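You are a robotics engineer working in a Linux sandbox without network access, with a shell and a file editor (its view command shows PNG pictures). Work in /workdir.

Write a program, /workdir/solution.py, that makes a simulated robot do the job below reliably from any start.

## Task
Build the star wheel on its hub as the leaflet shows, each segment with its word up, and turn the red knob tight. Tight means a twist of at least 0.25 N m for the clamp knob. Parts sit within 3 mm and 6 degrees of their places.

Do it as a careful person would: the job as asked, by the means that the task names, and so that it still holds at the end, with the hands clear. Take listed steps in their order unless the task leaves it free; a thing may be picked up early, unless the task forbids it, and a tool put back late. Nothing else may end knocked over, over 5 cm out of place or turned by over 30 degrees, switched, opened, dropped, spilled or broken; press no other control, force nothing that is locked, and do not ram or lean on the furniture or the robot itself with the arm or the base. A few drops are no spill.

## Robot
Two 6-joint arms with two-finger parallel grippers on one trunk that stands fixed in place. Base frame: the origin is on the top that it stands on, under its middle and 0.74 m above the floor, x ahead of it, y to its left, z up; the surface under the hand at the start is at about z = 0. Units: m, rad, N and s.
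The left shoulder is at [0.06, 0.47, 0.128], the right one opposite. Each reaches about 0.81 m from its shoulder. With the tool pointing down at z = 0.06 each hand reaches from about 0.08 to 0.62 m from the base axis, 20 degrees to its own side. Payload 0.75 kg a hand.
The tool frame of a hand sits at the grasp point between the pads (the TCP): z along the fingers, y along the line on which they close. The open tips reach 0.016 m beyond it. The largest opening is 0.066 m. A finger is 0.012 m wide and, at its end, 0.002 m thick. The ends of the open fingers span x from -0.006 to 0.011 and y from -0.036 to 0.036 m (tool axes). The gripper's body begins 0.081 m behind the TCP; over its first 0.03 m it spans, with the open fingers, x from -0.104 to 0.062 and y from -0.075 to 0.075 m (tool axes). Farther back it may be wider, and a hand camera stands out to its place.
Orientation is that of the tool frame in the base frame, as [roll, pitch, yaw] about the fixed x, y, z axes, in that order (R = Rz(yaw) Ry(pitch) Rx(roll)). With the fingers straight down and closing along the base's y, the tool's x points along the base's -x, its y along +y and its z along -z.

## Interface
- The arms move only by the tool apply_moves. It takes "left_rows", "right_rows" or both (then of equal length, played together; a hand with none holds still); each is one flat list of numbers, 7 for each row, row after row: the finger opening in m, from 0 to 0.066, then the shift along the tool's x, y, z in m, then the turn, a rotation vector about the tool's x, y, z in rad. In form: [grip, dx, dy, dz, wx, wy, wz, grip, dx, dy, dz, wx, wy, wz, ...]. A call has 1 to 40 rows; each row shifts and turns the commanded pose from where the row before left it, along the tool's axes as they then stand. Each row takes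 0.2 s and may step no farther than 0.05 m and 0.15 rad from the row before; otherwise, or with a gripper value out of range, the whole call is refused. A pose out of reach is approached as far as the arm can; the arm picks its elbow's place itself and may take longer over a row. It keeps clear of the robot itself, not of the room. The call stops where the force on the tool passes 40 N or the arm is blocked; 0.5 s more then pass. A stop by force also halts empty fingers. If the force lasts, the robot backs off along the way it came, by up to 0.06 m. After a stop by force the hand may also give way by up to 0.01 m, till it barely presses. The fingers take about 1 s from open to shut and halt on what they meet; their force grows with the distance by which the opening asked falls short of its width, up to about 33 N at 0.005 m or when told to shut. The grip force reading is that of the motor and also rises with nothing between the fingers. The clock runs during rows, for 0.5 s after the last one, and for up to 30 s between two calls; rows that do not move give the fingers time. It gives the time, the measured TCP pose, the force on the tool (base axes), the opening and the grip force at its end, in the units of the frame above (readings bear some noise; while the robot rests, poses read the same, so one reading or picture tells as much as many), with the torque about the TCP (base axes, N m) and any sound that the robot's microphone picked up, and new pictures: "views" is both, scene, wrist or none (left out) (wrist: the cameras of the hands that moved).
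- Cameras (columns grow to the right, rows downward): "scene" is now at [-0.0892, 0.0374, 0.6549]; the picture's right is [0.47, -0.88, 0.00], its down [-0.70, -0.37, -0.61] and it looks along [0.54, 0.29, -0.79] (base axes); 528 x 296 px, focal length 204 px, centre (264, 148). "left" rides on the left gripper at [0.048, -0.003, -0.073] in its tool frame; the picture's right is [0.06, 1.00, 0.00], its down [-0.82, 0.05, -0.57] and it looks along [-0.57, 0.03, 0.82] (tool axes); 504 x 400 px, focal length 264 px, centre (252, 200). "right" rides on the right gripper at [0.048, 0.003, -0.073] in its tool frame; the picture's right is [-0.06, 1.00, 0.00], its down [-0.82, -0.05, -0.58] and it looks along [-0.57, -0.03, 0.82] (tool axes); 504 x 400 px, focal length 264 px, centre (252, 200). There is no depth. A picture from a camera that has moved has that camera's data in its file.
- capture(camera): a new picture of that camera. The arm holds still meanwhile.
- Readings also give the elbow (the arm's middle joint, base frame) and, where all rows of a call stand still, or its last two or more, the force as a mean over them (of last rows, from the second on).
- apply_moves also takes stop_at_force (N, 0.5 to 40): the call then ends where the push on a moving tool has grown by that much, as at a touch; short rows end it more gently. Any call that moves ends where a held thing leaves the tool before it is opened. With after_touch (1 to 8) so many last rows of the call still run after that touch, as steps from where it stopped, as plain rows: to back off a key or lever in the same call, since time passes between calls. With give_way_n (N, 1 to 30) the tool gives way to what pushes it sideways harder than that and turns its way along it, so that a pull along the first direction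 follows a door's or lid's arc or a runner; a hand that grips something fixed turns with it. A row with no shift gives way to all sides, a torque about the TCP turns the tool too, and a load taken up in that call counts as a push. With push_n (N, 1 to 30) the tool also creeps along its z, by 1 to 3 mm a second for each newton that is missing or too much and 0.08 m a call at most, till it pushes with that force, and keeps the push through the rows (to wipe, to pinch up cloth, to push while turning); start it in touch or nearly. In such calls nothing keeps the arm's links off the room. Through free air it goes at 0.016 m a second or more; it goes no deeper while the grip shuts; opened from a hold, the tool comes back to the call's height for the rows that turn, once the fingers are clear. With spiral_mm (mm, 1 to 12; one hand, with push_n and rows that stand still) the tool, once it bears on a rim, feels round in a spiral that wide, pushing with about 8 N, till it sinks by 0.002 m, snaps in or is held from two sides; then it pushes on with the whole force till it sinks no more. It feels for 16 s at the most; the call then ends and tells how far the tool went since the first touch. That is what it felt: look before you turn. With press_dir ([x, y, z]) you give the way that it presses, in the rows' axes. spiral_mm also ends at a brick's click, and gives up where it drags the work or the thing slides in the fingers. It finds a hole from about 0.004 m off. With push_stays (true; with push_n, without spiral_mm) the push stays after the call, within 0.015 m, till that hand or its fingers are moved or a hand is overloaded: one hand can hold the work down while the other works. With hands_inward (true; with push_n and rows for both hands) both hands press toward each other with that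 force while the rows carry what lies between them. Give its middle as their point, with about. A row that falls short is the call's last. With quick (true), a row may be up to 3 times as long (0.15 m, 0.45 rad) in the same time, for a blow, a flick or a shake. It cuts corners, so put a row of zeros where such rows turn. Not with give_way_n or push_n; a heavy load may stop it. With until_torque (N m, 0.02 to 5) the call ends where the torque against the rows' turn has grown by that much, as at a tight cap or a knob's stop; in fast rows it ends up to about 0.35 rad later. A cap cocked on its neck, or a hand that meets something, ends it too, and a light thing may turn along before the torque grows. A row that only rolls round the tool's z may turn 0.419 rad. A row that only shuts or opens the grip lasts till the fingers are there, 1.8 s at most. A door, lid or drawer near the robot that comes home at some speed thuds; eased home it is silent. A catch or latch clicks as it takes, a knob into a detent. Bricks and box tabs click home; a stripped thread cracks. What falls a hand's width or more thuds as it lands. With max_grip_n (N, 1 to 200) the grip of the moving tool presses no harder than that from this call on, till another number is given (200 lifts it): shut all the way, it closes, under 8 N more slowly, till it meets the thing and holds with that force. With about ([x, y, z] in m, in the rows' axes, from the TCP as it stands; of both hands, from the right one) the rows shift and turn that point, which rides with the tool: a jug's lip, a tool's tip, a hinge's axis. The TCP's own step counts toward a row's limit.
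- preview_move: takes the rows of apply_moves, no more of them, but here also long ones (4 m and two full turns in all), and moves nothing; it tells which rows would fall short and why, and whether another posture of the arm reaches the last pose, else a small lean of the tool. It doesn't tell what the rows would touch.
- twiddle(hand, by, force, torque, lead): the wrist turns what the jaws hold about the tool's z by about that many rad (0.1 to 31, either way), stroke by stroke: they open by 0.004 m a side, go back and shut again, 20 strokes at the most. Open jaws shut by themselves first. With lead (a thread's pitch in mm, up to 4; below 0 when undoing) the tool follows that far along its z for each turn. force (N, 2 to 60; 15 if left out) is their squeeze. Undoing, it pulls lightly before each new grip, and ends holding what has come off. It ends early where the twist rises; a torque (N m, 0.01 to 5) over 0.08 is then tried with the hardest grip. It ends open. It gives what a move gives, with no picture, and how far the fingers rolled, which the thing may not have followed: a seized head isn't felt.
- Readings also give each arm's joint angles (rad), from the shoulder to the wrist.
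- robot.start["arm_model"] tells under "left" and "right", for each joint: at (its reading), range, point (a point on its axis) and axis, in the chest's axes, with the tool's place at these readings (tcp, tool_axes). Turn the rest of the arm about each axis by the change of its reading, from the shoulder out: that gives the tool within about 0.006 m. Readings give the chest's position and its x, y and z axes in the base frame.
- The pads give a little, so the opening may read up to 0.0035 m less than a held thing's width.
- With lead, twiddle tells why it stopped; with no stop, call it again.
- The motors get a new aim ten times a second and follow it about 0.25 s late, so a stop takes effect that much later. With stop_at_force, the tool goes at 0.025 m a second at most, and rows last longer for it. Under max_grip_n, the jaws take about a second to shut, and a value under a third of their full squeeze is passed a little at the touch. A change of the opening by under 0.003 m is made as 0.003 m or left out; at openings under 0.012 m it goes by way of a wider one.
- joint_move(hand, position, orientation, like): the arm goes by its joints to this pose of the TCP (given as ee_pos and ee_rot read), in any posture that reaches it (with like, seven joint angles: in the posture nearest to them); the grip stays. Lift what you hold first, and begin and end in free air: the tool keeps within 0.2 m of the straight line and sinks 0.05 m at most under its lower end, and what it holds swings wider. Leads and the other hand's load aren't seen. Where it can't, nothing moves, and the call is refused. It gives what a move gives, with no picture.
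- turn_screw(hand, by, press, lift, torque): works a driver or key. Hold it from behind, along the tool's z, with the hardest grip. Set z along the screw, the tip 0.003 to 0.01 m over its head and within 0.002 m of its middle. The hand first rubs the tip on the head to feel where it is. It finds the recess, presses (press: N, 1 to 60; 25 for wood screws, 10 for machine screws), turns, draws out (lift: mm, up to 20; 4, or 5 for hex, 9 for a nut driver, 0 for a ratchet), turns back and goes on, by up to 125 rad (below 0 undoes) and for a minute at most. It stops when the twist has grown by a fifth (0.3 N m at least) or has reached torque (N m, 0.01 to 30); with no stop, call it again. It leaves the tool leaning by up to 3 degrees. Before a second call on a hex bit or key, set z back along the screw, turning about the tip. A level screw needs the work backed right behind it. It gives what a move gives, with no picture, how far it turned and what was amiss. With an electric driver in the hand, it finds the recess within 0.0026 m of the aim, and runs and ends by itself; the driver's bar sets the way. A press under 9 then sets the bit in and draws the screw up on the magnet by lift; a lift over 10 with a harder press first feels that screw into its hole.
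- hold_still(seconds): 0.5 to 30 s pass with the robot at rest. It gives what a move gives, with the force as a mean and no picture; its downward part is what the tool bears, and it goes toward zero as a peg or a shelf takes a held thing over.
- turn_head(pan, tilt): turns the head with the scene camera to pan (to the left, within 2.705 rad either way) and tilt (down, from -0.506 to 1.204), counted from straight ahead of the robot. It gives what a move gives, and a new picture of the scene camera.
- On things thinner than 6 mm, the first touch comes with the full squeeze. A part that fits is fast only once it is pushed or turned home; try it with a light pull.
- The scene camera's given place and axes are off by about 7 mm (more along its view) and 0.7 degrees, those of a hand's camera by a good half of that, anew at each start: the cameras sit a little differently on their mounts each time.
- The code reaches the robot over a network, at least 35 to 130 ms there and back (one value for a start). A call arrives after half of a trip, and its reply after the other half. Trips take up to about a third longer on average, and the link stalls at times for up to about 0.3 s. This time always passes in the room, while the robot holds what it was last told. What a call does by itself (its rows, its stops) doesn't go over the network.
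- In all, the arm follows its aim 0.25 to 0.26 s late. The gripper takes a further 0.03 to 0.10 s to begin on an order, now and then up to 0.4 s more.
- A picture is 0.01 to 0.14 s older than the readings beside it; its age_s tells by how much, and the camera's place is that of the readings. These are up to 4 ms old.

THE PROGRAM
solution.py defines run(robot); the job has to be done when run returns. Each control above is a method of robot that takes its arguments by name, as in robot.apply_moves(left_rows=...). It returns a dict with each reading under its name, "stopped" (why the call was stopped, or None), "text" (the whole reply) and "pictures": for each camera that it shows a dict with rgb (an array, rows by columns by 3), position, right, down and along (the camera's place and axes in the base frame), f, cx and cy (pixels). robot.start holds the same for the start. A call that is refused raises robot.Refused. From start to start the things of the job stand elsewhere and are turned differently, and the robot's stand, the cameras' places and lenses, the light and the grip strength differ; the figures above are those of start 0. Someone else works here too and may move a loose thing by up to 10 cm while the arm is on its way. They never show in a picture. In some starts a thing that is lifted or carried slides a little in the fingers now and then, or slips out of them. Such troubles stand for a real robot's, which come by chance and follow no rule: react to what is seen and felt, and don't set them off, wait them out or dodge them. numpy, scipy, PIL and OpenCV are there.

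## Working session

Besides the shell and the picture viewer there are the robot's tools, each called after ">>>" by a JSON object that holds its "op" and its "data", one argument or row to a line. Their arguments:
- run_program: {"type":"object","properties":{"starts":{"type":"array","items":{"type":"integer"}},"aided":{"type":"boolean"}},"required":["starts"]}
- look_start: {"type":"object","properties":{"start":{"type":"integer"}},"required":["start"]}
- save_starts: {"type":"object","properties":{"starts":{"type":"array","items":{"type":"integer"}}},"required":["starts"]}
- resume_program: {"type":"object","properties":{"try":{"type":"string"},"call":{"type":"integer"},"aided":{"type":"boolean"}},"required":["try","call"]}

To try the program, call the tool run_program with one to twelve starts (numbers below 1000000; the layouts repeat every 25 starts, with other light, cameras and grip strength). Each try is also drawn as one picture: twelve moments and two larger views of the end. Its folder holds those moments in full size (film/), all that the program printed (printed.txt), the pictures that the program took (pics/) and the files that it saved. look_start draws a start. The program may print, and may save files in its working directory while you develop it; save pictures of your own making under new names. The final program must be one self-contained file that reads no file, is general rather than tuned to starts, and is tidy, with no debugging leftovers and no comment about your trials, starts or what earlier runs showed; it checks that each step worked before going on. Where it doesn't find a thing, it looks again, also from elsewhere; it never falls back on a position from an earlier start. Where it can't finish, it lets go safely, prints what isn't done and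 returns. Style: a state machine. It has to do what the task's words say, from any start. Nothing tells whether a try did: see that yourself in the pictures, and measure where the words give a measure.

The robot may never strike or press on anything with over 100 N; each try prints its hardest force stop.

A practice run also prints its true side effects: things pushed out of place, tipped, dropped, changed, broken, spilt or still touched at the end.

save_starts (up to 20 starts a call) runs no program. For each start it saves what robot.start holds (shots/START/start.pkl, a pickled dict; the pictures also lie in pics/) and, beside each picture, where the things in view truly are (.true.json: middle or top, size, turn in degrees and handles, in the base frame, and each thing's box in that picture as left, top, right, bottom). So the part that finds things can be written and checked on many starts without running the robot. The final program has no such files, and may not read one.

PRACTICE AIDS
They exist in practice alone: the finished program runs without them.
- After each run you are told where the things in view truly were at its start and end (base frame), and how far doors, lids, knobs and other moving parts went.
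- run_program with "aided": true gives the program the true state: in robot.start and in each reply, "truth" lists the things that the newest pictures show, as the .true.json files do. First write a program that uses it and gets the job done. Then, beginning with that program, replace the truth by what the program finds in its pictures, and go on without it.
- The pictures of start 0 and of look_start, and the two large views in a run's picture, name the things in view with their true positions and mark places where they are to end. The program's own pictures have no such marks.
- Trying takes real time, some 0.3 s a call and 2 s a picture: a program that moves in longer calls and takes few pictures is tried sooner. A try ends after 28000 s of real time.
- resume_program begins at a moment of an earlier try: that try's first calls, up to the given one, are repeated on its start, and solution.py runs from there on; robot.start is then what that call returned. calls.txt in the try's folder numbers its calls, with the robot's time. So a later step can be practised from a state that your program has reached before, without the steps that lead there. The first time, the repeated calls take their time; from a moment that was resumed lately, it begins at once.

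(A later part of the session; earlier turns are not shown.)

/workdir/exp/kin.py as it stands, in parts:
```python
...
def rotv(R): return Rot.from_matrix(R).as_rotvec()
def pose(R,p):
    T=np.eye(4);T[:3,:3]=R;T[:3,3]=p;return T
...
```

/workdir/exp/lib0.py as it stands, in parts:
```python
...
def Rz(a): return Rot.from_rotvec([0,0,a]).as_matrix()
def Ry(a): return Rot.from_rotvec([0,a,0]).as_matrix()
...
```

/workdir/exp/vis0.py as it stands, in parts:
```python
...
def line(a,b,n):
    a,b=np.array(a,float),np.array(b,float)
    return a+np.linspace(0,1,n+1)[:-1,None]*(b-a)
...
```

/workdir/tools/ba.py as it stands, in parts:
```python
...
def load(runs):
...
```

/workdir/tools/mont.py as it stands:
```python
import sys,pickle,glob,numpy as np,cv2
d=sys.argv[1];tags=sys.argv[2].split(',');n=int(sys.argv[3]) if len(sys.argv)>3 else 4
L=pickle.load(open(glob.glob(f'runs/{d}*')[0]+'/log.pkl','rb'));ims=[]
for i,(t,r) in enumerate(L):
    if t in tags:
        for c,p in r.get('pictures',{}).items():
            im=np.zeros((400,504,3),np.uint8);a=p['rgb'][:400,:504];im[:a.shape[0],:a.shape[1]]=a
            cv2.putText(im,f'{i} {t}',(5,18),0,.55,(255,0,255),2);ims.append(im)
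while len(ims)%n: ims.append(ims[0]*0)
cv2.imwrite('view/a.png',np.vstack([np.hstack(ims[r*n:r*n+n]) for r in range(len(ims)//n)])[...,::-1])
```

View /workdir/view/a.png

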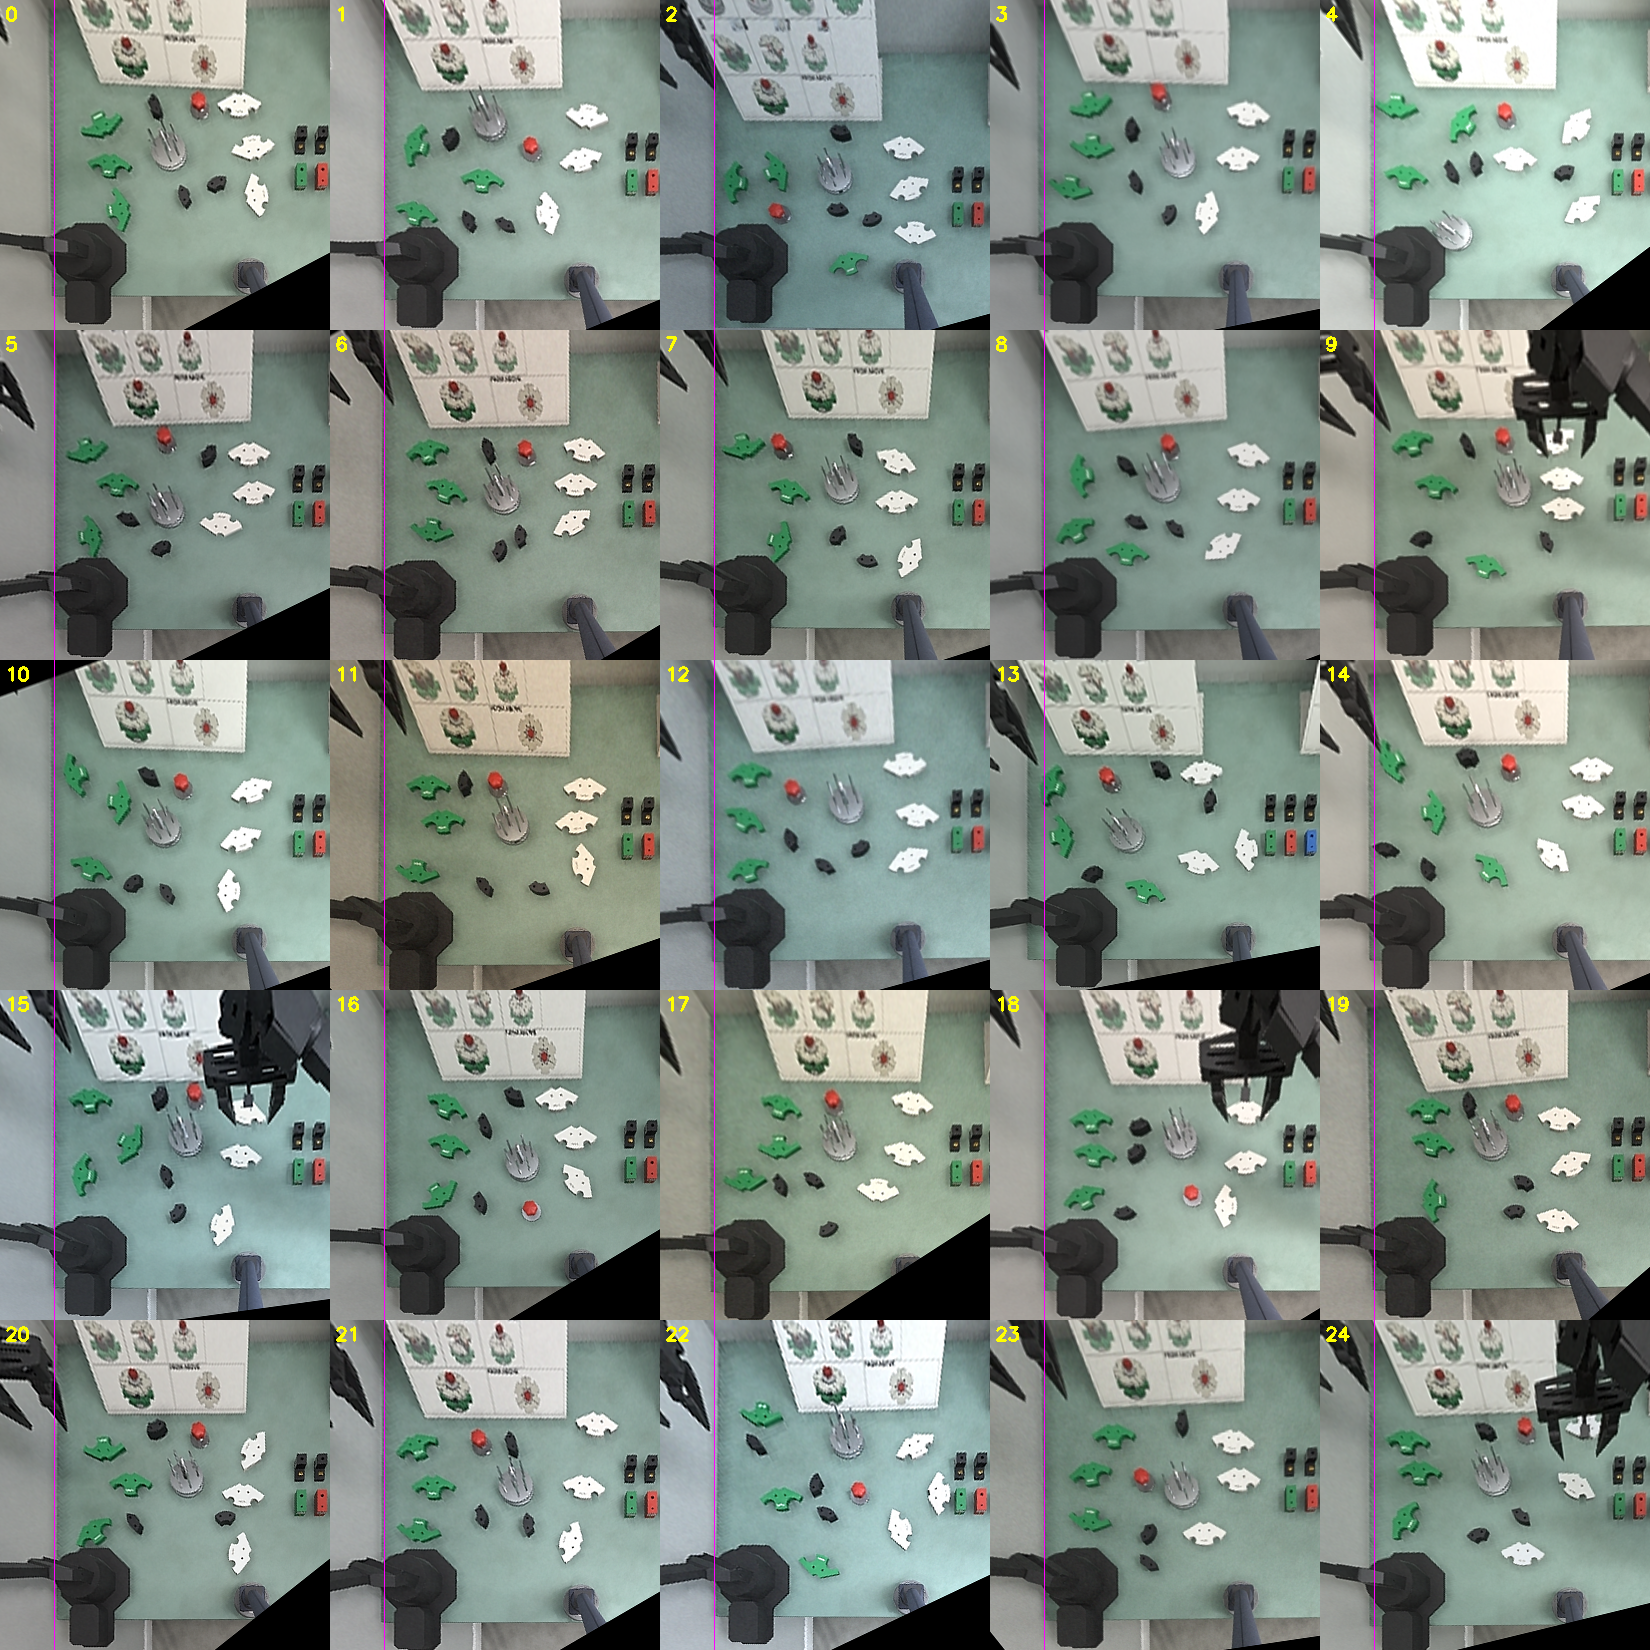

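```bash
cd /workdir; python3 tools/mont.py 006 fing 3; python3 - <<'E'
import pickle,glob,numpy as np
exec(open('exp/lib0.py').read());exec(open('exp/kin.py').read())
S=np.array([.06,.47,.128])
def fk(q):
    W=Rz(-q[0]);R=W@Ry(q[1]+q[2])@Rz(-q[3])@Ry(q[4])@Rz(-q[5])
    return pose(R,S+W@(Ry(q[1])@[.05955,0,.3]+Ry(q[1]+q[2])@[0,0,.3])+R@[0,0,.2])
E=[];C=[]
for run in('005','006'):
  L=pickle.load(open(glob.glob(f'runs/{run}*')[0]+'/log.pkl','rb'))
  for t,r in L:
    if 'left_ee_pos' not in r: continue
    q=np.array(r['left_joint angles'])[[0,1,3,4,5,6]];T=fk(q);R=Rot.from_euler('xyz',r['left_ee_rot']).as_matrix()
    E.append(np.r_[T[:3,:3].T@(r['left_ee_pos']-T[:3,3]),r['left_ee_pos']-T[:3,3],rotv(T[:3,:3].T@R)])
    if 'left' in r.get('pictures',{}):
        p=r['pictures']['left'];Rc=np.array([p['right'],p['down'],p['along']]).T
        C.append(np.r_[R.T@(np.array(p['position'])-r['left_ee_pos']),Rot.from_matrix(R.T@Rc).as_rotvec()]);pp=p
print(np.mean(E,0)*1000,np.std(E,0)*1000)
print(np.mean(C,0)*1000,np.std(C,0)*1000);print({k:v for k,v in pp.items() if k!='rgb'})
E
```

```text
[-0.1084  0.0322 -0.2535  0.0712  0.0504  0.253  -0.0794 -0.6387 -0.8594] [0.2415 0.2727 0.2578 0.2374 0.2748 0.2696 0.9449 1.0536 1.0326]
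[  47.3097   -2.3944  -72.8645 -489.8065 -460.7454 1458.863 ] [0.5524 0.4365 0.2029 0.8815 0.8901 0.6034]
{'position': array([0.2831, 0.0953, 0.2289]), 'right': array([-0.0698,  0.9975,  0.0074]), 'down': array([0.8136, 0.0526, 0.5791]), 'along': array([ 0.5772,  0.0464, -0.8153]), 'f': 263.5, 'cx': 252.0, 'cy': 200.0, 'age_s': 0.024}
```

View /workdir/view/a.png

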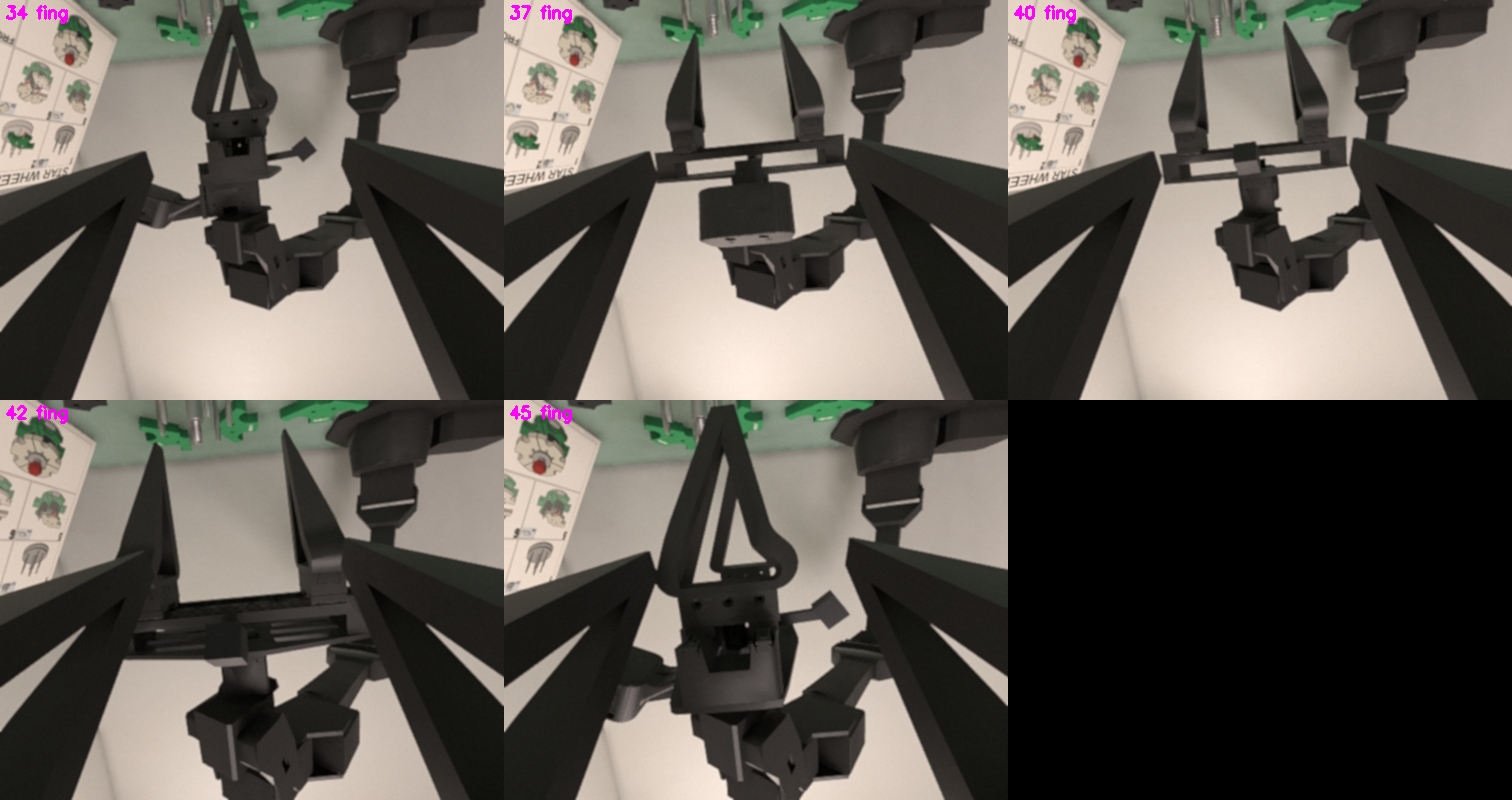

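```bash
mkdir -p /workdir/src; cd /workdir; cat > exp/k2.py <<'E'
import numpy as np, pickle, time, cv2
from scipy.spatial.transform import Rotation as Rot
np.set_printoptions(precision=4, suppress=True, linewidth=200)
DOWN = np.diag([-1.0, 1.0, -1.0])
def Rz(a): c,s=np.cos(a),np.sin(a);return np.array([[c,-s,0],[s,c,0],[0,0,1.]])
def Ry(a): c,s=np.cos(a),np.sin(a);return np.array([[c,0,s],[0,1.,0],[-s,0,c]])
def Rx(a): c,s=np.cos(a),np.sin(a);return np.array([[1.,0,0],[0,c,-s],[0,s,c]])
def rotm(v): return cv2.Rodrigues(np.array(v,float))[0]
def rotv(R): return Rot.from_matrix(R).as_rotvec()
def pose(R,p):
    T=np.eye(4);T[:3,:3]=R;T[:3,3]=p;return T
def inv(T): return pose(T[:3,:3].T,-T[:3,:3].T@T[:3,3])
S=np.array([.06,.47,.128]);UPPER=np.array([.05955,0,.3]);L1=np.linalg.norm(UPPER);A1=np.arctan2(.05955,.3)
def fk(q):
    W=Rz(-q[0]);F=W@Ry(q[1]+q[2]);R=F@Rz(-q[3])@Ry(q[4])@Rz(-q[5])
    return pose(R,S+W@Ry(q[1])@UPPER+.3*F[:,2]+.2*R[:,2])
def ik(T):
    w=T[:3,3]-.2*T[:3,2]-S;r=np.hypot(w[0],w[1]);d=np.linalg.norm(w);q0=-np.arctan2(w[1],w[0])
    c=(d*d-L1*L1-.09)/(.6*L1)
    if abs(c)>1: return None
    e=np.arccos(c);a=np.arctan2(r,w[2])-np.arctan2(.3*np.sin(e),L1+.3*c)
    M=(Rz(-q0)@Ry(a+e)).T@T[:3,:3]
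    return np.array([q0,a-A1,e+A1,-np.arctan2(M[1,2],M[0,2]),np.arccos(M[2,2]),-np.arctan2(M[2,1],-M[2,0])])
def readT(r): return pose(Rot.from_euler('xyz',r['left_ee_rot']).as_matrix(),r['left_ee_pos'])
def readq(r): return np.array(r['left_joint angles'])[[0,1,3,4,5,6]]
E
cat > exp/e4.py <<'E'
def run(robot):
    log=[];st={'cmd':readT(robot.start)}
    def play(qs,tag,**kw):
        rows=[];C=st['cmd']
        for q in qs:
            T=fk(q);D=inv(C)@T;rows+=[0.066,*D[:3,3],*rotv(D[:3,:3])];C=T
        r=robot.apply_moves(left_rows=[float(x) for x in rows],**kw);st['cmd']=C;st['q']=q
        r['qc']=q.copy();log.append((tag,r));assert not r['stopped'],r['text']
        return r
    q0=ik(st['cmd']);q1=ik(pose(Rz(-0.3)@DOWN,[0.37,0.2,0.16]))
    play(np.linspace(q0,q1,13)[1:],'go')
    q=q1.copy()
    for sg,n,st_ in((1,30,.001),(-1,35,.001),(1,16,.003),(-1,16,.003)):
        for i in range(n):
            q=q+sg*st_;play([q],'stair')
        for i in range(3):
            r=robot.hold_still(seconds=2);r['qc']=q.copy();log.append(('hold',r))
    rng=np.random.default_rng(0)
    for i in range(30):
        n=[1,3,8][i%3];sg=rng.choice([-1,1],6);qn=q1+rng.uniform(-.03,.03,6)
        qa=qn-sg*0.03
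        play(np.linspace(q,qa,4)[1:],'pre');play(np.linspace(qa,qn,n+1)[1:],f'n{n}');q=qn;log[-1][1]['sg']=sg
        play([q],'again')
    pickle.dump(log,open('log.pkl','wb'))
E
cat exp/k2.py exp/e4.py > solution.py
```

```text
(no output)
```

>>> {"op": "run_program", "data": {
  "starts": [0,3],
  "aided": true
}}

```text
start 0: the program ran to its end; ended at 209 s after 200 calls; force stops 0; side effects: none; picture: runs/007_start0/film.png
truly, at the start (base frame, m): star wheel hub middle [0.367, 0.235, 0.046], turned -53.0 degrees; green star segment middle [0.2, 0.386, 0.007], turned -172.0 degrees; spacer block middle [0.27, 0.095, 0.014], turned 113.0 degrees; white star segment middle [0.241, -0.02, 0.006], turned 11.0 degrees; green star segment middle [0.329, 0.411, 0.007], turned -95.0 degrees; spacer block middle [0.491, 0.273, 0.014], turned 17.0 degrees; white star segment middle [0.379, -0.009, 0.006], turned 100.0 degrees; green star segment middle [0.449, 0.434, 0.007], turned 112.0 degrees; spacer block middle [0.234, 0.19, 0.014], turned -166.0 degrees; white star segment middle [0.503, 0.03, 0.006], turned -89.0 degrees; clamp knob middle [0.498, 0.147, 0.018], turned 88.0 degrees; solenoid coil middle [0.396, -0.268, 0.015], turned -90.0 degrees; valve island leaflet middle [0.666, -0.452, 0.133], turned -90.0 degrees; blue valve middle [0.292, -0.268, 0.013], turned -90.0 degrees; fittings block middle [0.432, -0.698, 0.01], turned -90.0 degrees; pressure gauge middle [0.46, -0.733, 0.039], turned -90.0 degrees
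truly, at the end (base frame, m): star wheel hub middle [0.367, 0.235, 0.046], turned -53.0 degrees; green star segment middle [0.2, 0.386, 0.007], turned -172.0 degrees; spacer block middle [0.27, 0.095, 0.014], turned 113.0 degrees; white star segment middle [0.241, -0.02, 0.006], turned 11.0 degrees; green star segment middle [0.329, 0.411, 0.007], turned -95.0 degrees; spacer block middle [0.491, 0.273, 0.014], turned 17.0 degrees; white star segment middle [0.379, -0.009, 0.006], turned 100.0 degrees; green star segment middle [0.449, 0.434, 0.007], turned 112.0 degrees; spacer block middle [0.234, 0.19, 0.014], turned -166.0 degrees; white star segment middle [0.503, 0.03, 0.006], turned -89.0 degrees; clamp knob middle [0.498, 0.147, 0.018], turned 88.0 degrees; solenoid coil middle [0.396, -0.268, 0.015], turned -90.0 degrees; star wheel leaflet middle [0.66, 0.224, 0.133], turned -93.0 degrees; valve island leaflet middle [0.666, -0.452, 0.133], turned -90.0 degrees; blue valve middle [0.292, -0.268, 0.013], turned -90.0 degrees; fittings block middle [0.432, -0.698, 0.01], turned -90.0 degrees

start 3: the program ran to its end; ended at 213 s after 200 calls; force stops 0; side effects: none; picture: runs/007_start3/film.png
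truly, at the start (base frame, m): star wheel hub middle [0.349, 0.173, 0.046], turned 113.0 degrees; green star segment middle [0.265, 0.49, 0.007], turned 79.0 degrees; spacer block middle [0.186, 0.198, 0.014], turned -28.0 degrees; white star segment middle [0.195, 0.087, 0.006], turned 170.0 degrees; green star segment middle [0.384, 0.427, 0.007], turned 88.0 degrees; spacer block middle [0.277, 0.296, 0.014], turned 12.0 degrees; white star segment middle [0.354, -0.001, 0.006], turned -86.0 degrees; green star segment middle [0.505, 0.432, 0.007], turned 109.0 degrees; spacer block middle [0.427, 0.306, 0.014], turned 163.0 degrees; white star segment middle [0.484, -0.029, 0.006], turned -99.0 degrees; clamp knob middle [0.525, 0.227, 0.018], turned 93.0 degrees; solenoid coil middle [0.396, -0.268, 0.015], turned -90.0 degrees; valve island leaflet middle [0.666, -0.452, 0.133], turned -90.0 degrees; blue valve middle [0.292, -0.268, 0.013], turned -90.0 degrees; fittings block middle [0.432, -0.698, 0.01], turned -90.0 degrees; pressure gauge middle [0.46, -0.733, 0.039], turned -90.0 degrees
truly, at the end (base frame, m): star wheel hub middle [0.349, 0.173, 0.046], turned 113.0 degrees; green star segment middle [0.265, 0.49, 0.007], turned 79.0 degrees; spacer block middle [0.186, 0.198, 0.014], turned -28.0 degrees; white star segment middle [0.195, 0.087, 0.006], turned 170.0 degrees; green star segment middle [0.384, 0.427, 0.007], turned 88.0 degrees; spacer block middle [0.277, 0.296, 0.014], turned 12.0 degrees; white star segment middle [0.354, -0.001, 0.006], turned -86.0 degrees; green star segment middle [0.505, 0.432, 0.007], turned 109.0 degrees; spacer block middle [0.427, 0.306, 0.014], turned 163.0 degrees; white star segment middle [0.484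, -0.029, 0.006], turned -99.0 degrees; clamp knob middle [0.525, 0.227, 0.018], turned 93.0 degrees; solenoid coil middle [0.396, -0.268, 0.015], turned -90.0 degrees; valve island leaflet middle [0.666, -0.452, 0.133], turned -90.0 degrees; star wheel leaflet middle [0.671, 0.242, 0.133], turned -90.0 degrees; blue valve middle [0.292, -0.268, 0.013], turned -90.0 degrees; fittings block middle [0.432, -0.698, 0.01], turned -90.0 degrees
```

```bash
cd /workdir; cat > tools/t7.py <<'E'
exec(open('exp/k2.py').read())
import sys
im=np.full((1200,1500,3),255,np.uint8)
for c,run in enumerate(['007_start0','007_start3']):
    L=pickle.load(open(f'runs/{run}/log.pkl','rb'))
    Q=np.array([(ik(readT(r))+readq(r))/2 for t,r in L]);C=np.array([r['qc'] for t,r in L]);n=110
    for j in range(6):
        P=lambda i,v:(int(c*750+i*6.5),int(j*200+150-(v-C[0,j])*3000))
        for i in range(n-1):
            cv2.line(im,P(i,C[i,j]),P(i+1,C[i+1,j]),(0,0,255));cv2.circle(im,P(i,Q[i,j]),2,(255,0,0) if L[i][0]!='hold' else (0,160,0),-1)
    for tag in('n1','n3','n8'):
        I=[i for i,(t,r) in enumerate(L) if t==tag];sg=np.array([L[i][1]['sg'] for i in I]);e=(C[I]-Q[I])*1000
        x=[np.linalg.lstsq(np.c_[sg[:,j],np.ones(len(I))],e[:,j])[0] for j in range(6)];x=np.array(x)
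        print(tag,'d',x[:,0].round(1),'bias',x[:,1].round(1),'scatter',(e-sg*x[:,0]-x[:,1]).std(0).round(2),'creep',((Q[np.array(I)+1]-Q[I])*sg).mean(0).round(4)*1000)
cv2.imwrite('view/a.png',im)
E
python3 tools/t7.py
```

```text
n1 d [ 4.9 11.5  9.3  4.5  2.4  6.3] bias [-2.6 -9.1 -1.5  8.8 -1.9 -3.3] scatter [2.19 2.57 2.04 1.29 2.2  1.68] creep [0.4 0.6 1.2 1.6 1.  0.4]
n3 d [ 6.8 11.1  5.3  2.7  1.3  6.4] bias [-2.7 -7.8 -3.1  9.2 -1.5 -2.3] scatter [2.01 2.86 4.42 2.32 4.68 2.69] creep [0.3 0.6 1.  0.4 1.1 0. ]
n8 d [ 5.8 10.   3.6  2.3  3.7  5.9] bias [-1.3 -8.2 -4.4  8.4 -2.  -2.5] scatter [1.53 2.75 2.64 2.11 3.49 2.15] creep [0.5 0.7 0.9 0.4 0.2 0.4]
n1 d [ 4.8 12.8  9.   3.9  3.6  5.7] bias [ -1.6 -10.6  -1.7  10.1  -1.6  -2.5] scatter [2.4  2.62 3.98 2.09 2.03 2.89] creep [0.5 1.1 1.6 1.8 1.6 0.7]
n3 d [ 5.8 11.6 10.   2.1  1.5  3.5] bias [ -1.5 -10.2  -2.   10.2  -1.2  -4.7] scatter [1.21 3.15 4.1  2.05 2.71 2.08] creep [ 0.3  0.8  0.7  0.9 -0.1  0.6]
n8 d [ 5.1 12.   5.2  2.4  3.1  5.9] bias [ -0.1 -11.8  -1.2   8.8  -1.9   0.2] scatter [0.61 2.29 3.17 1.2  1.7  1.96] creep [0.4 0.7 0.3 0.9 0.5 0.5]
```

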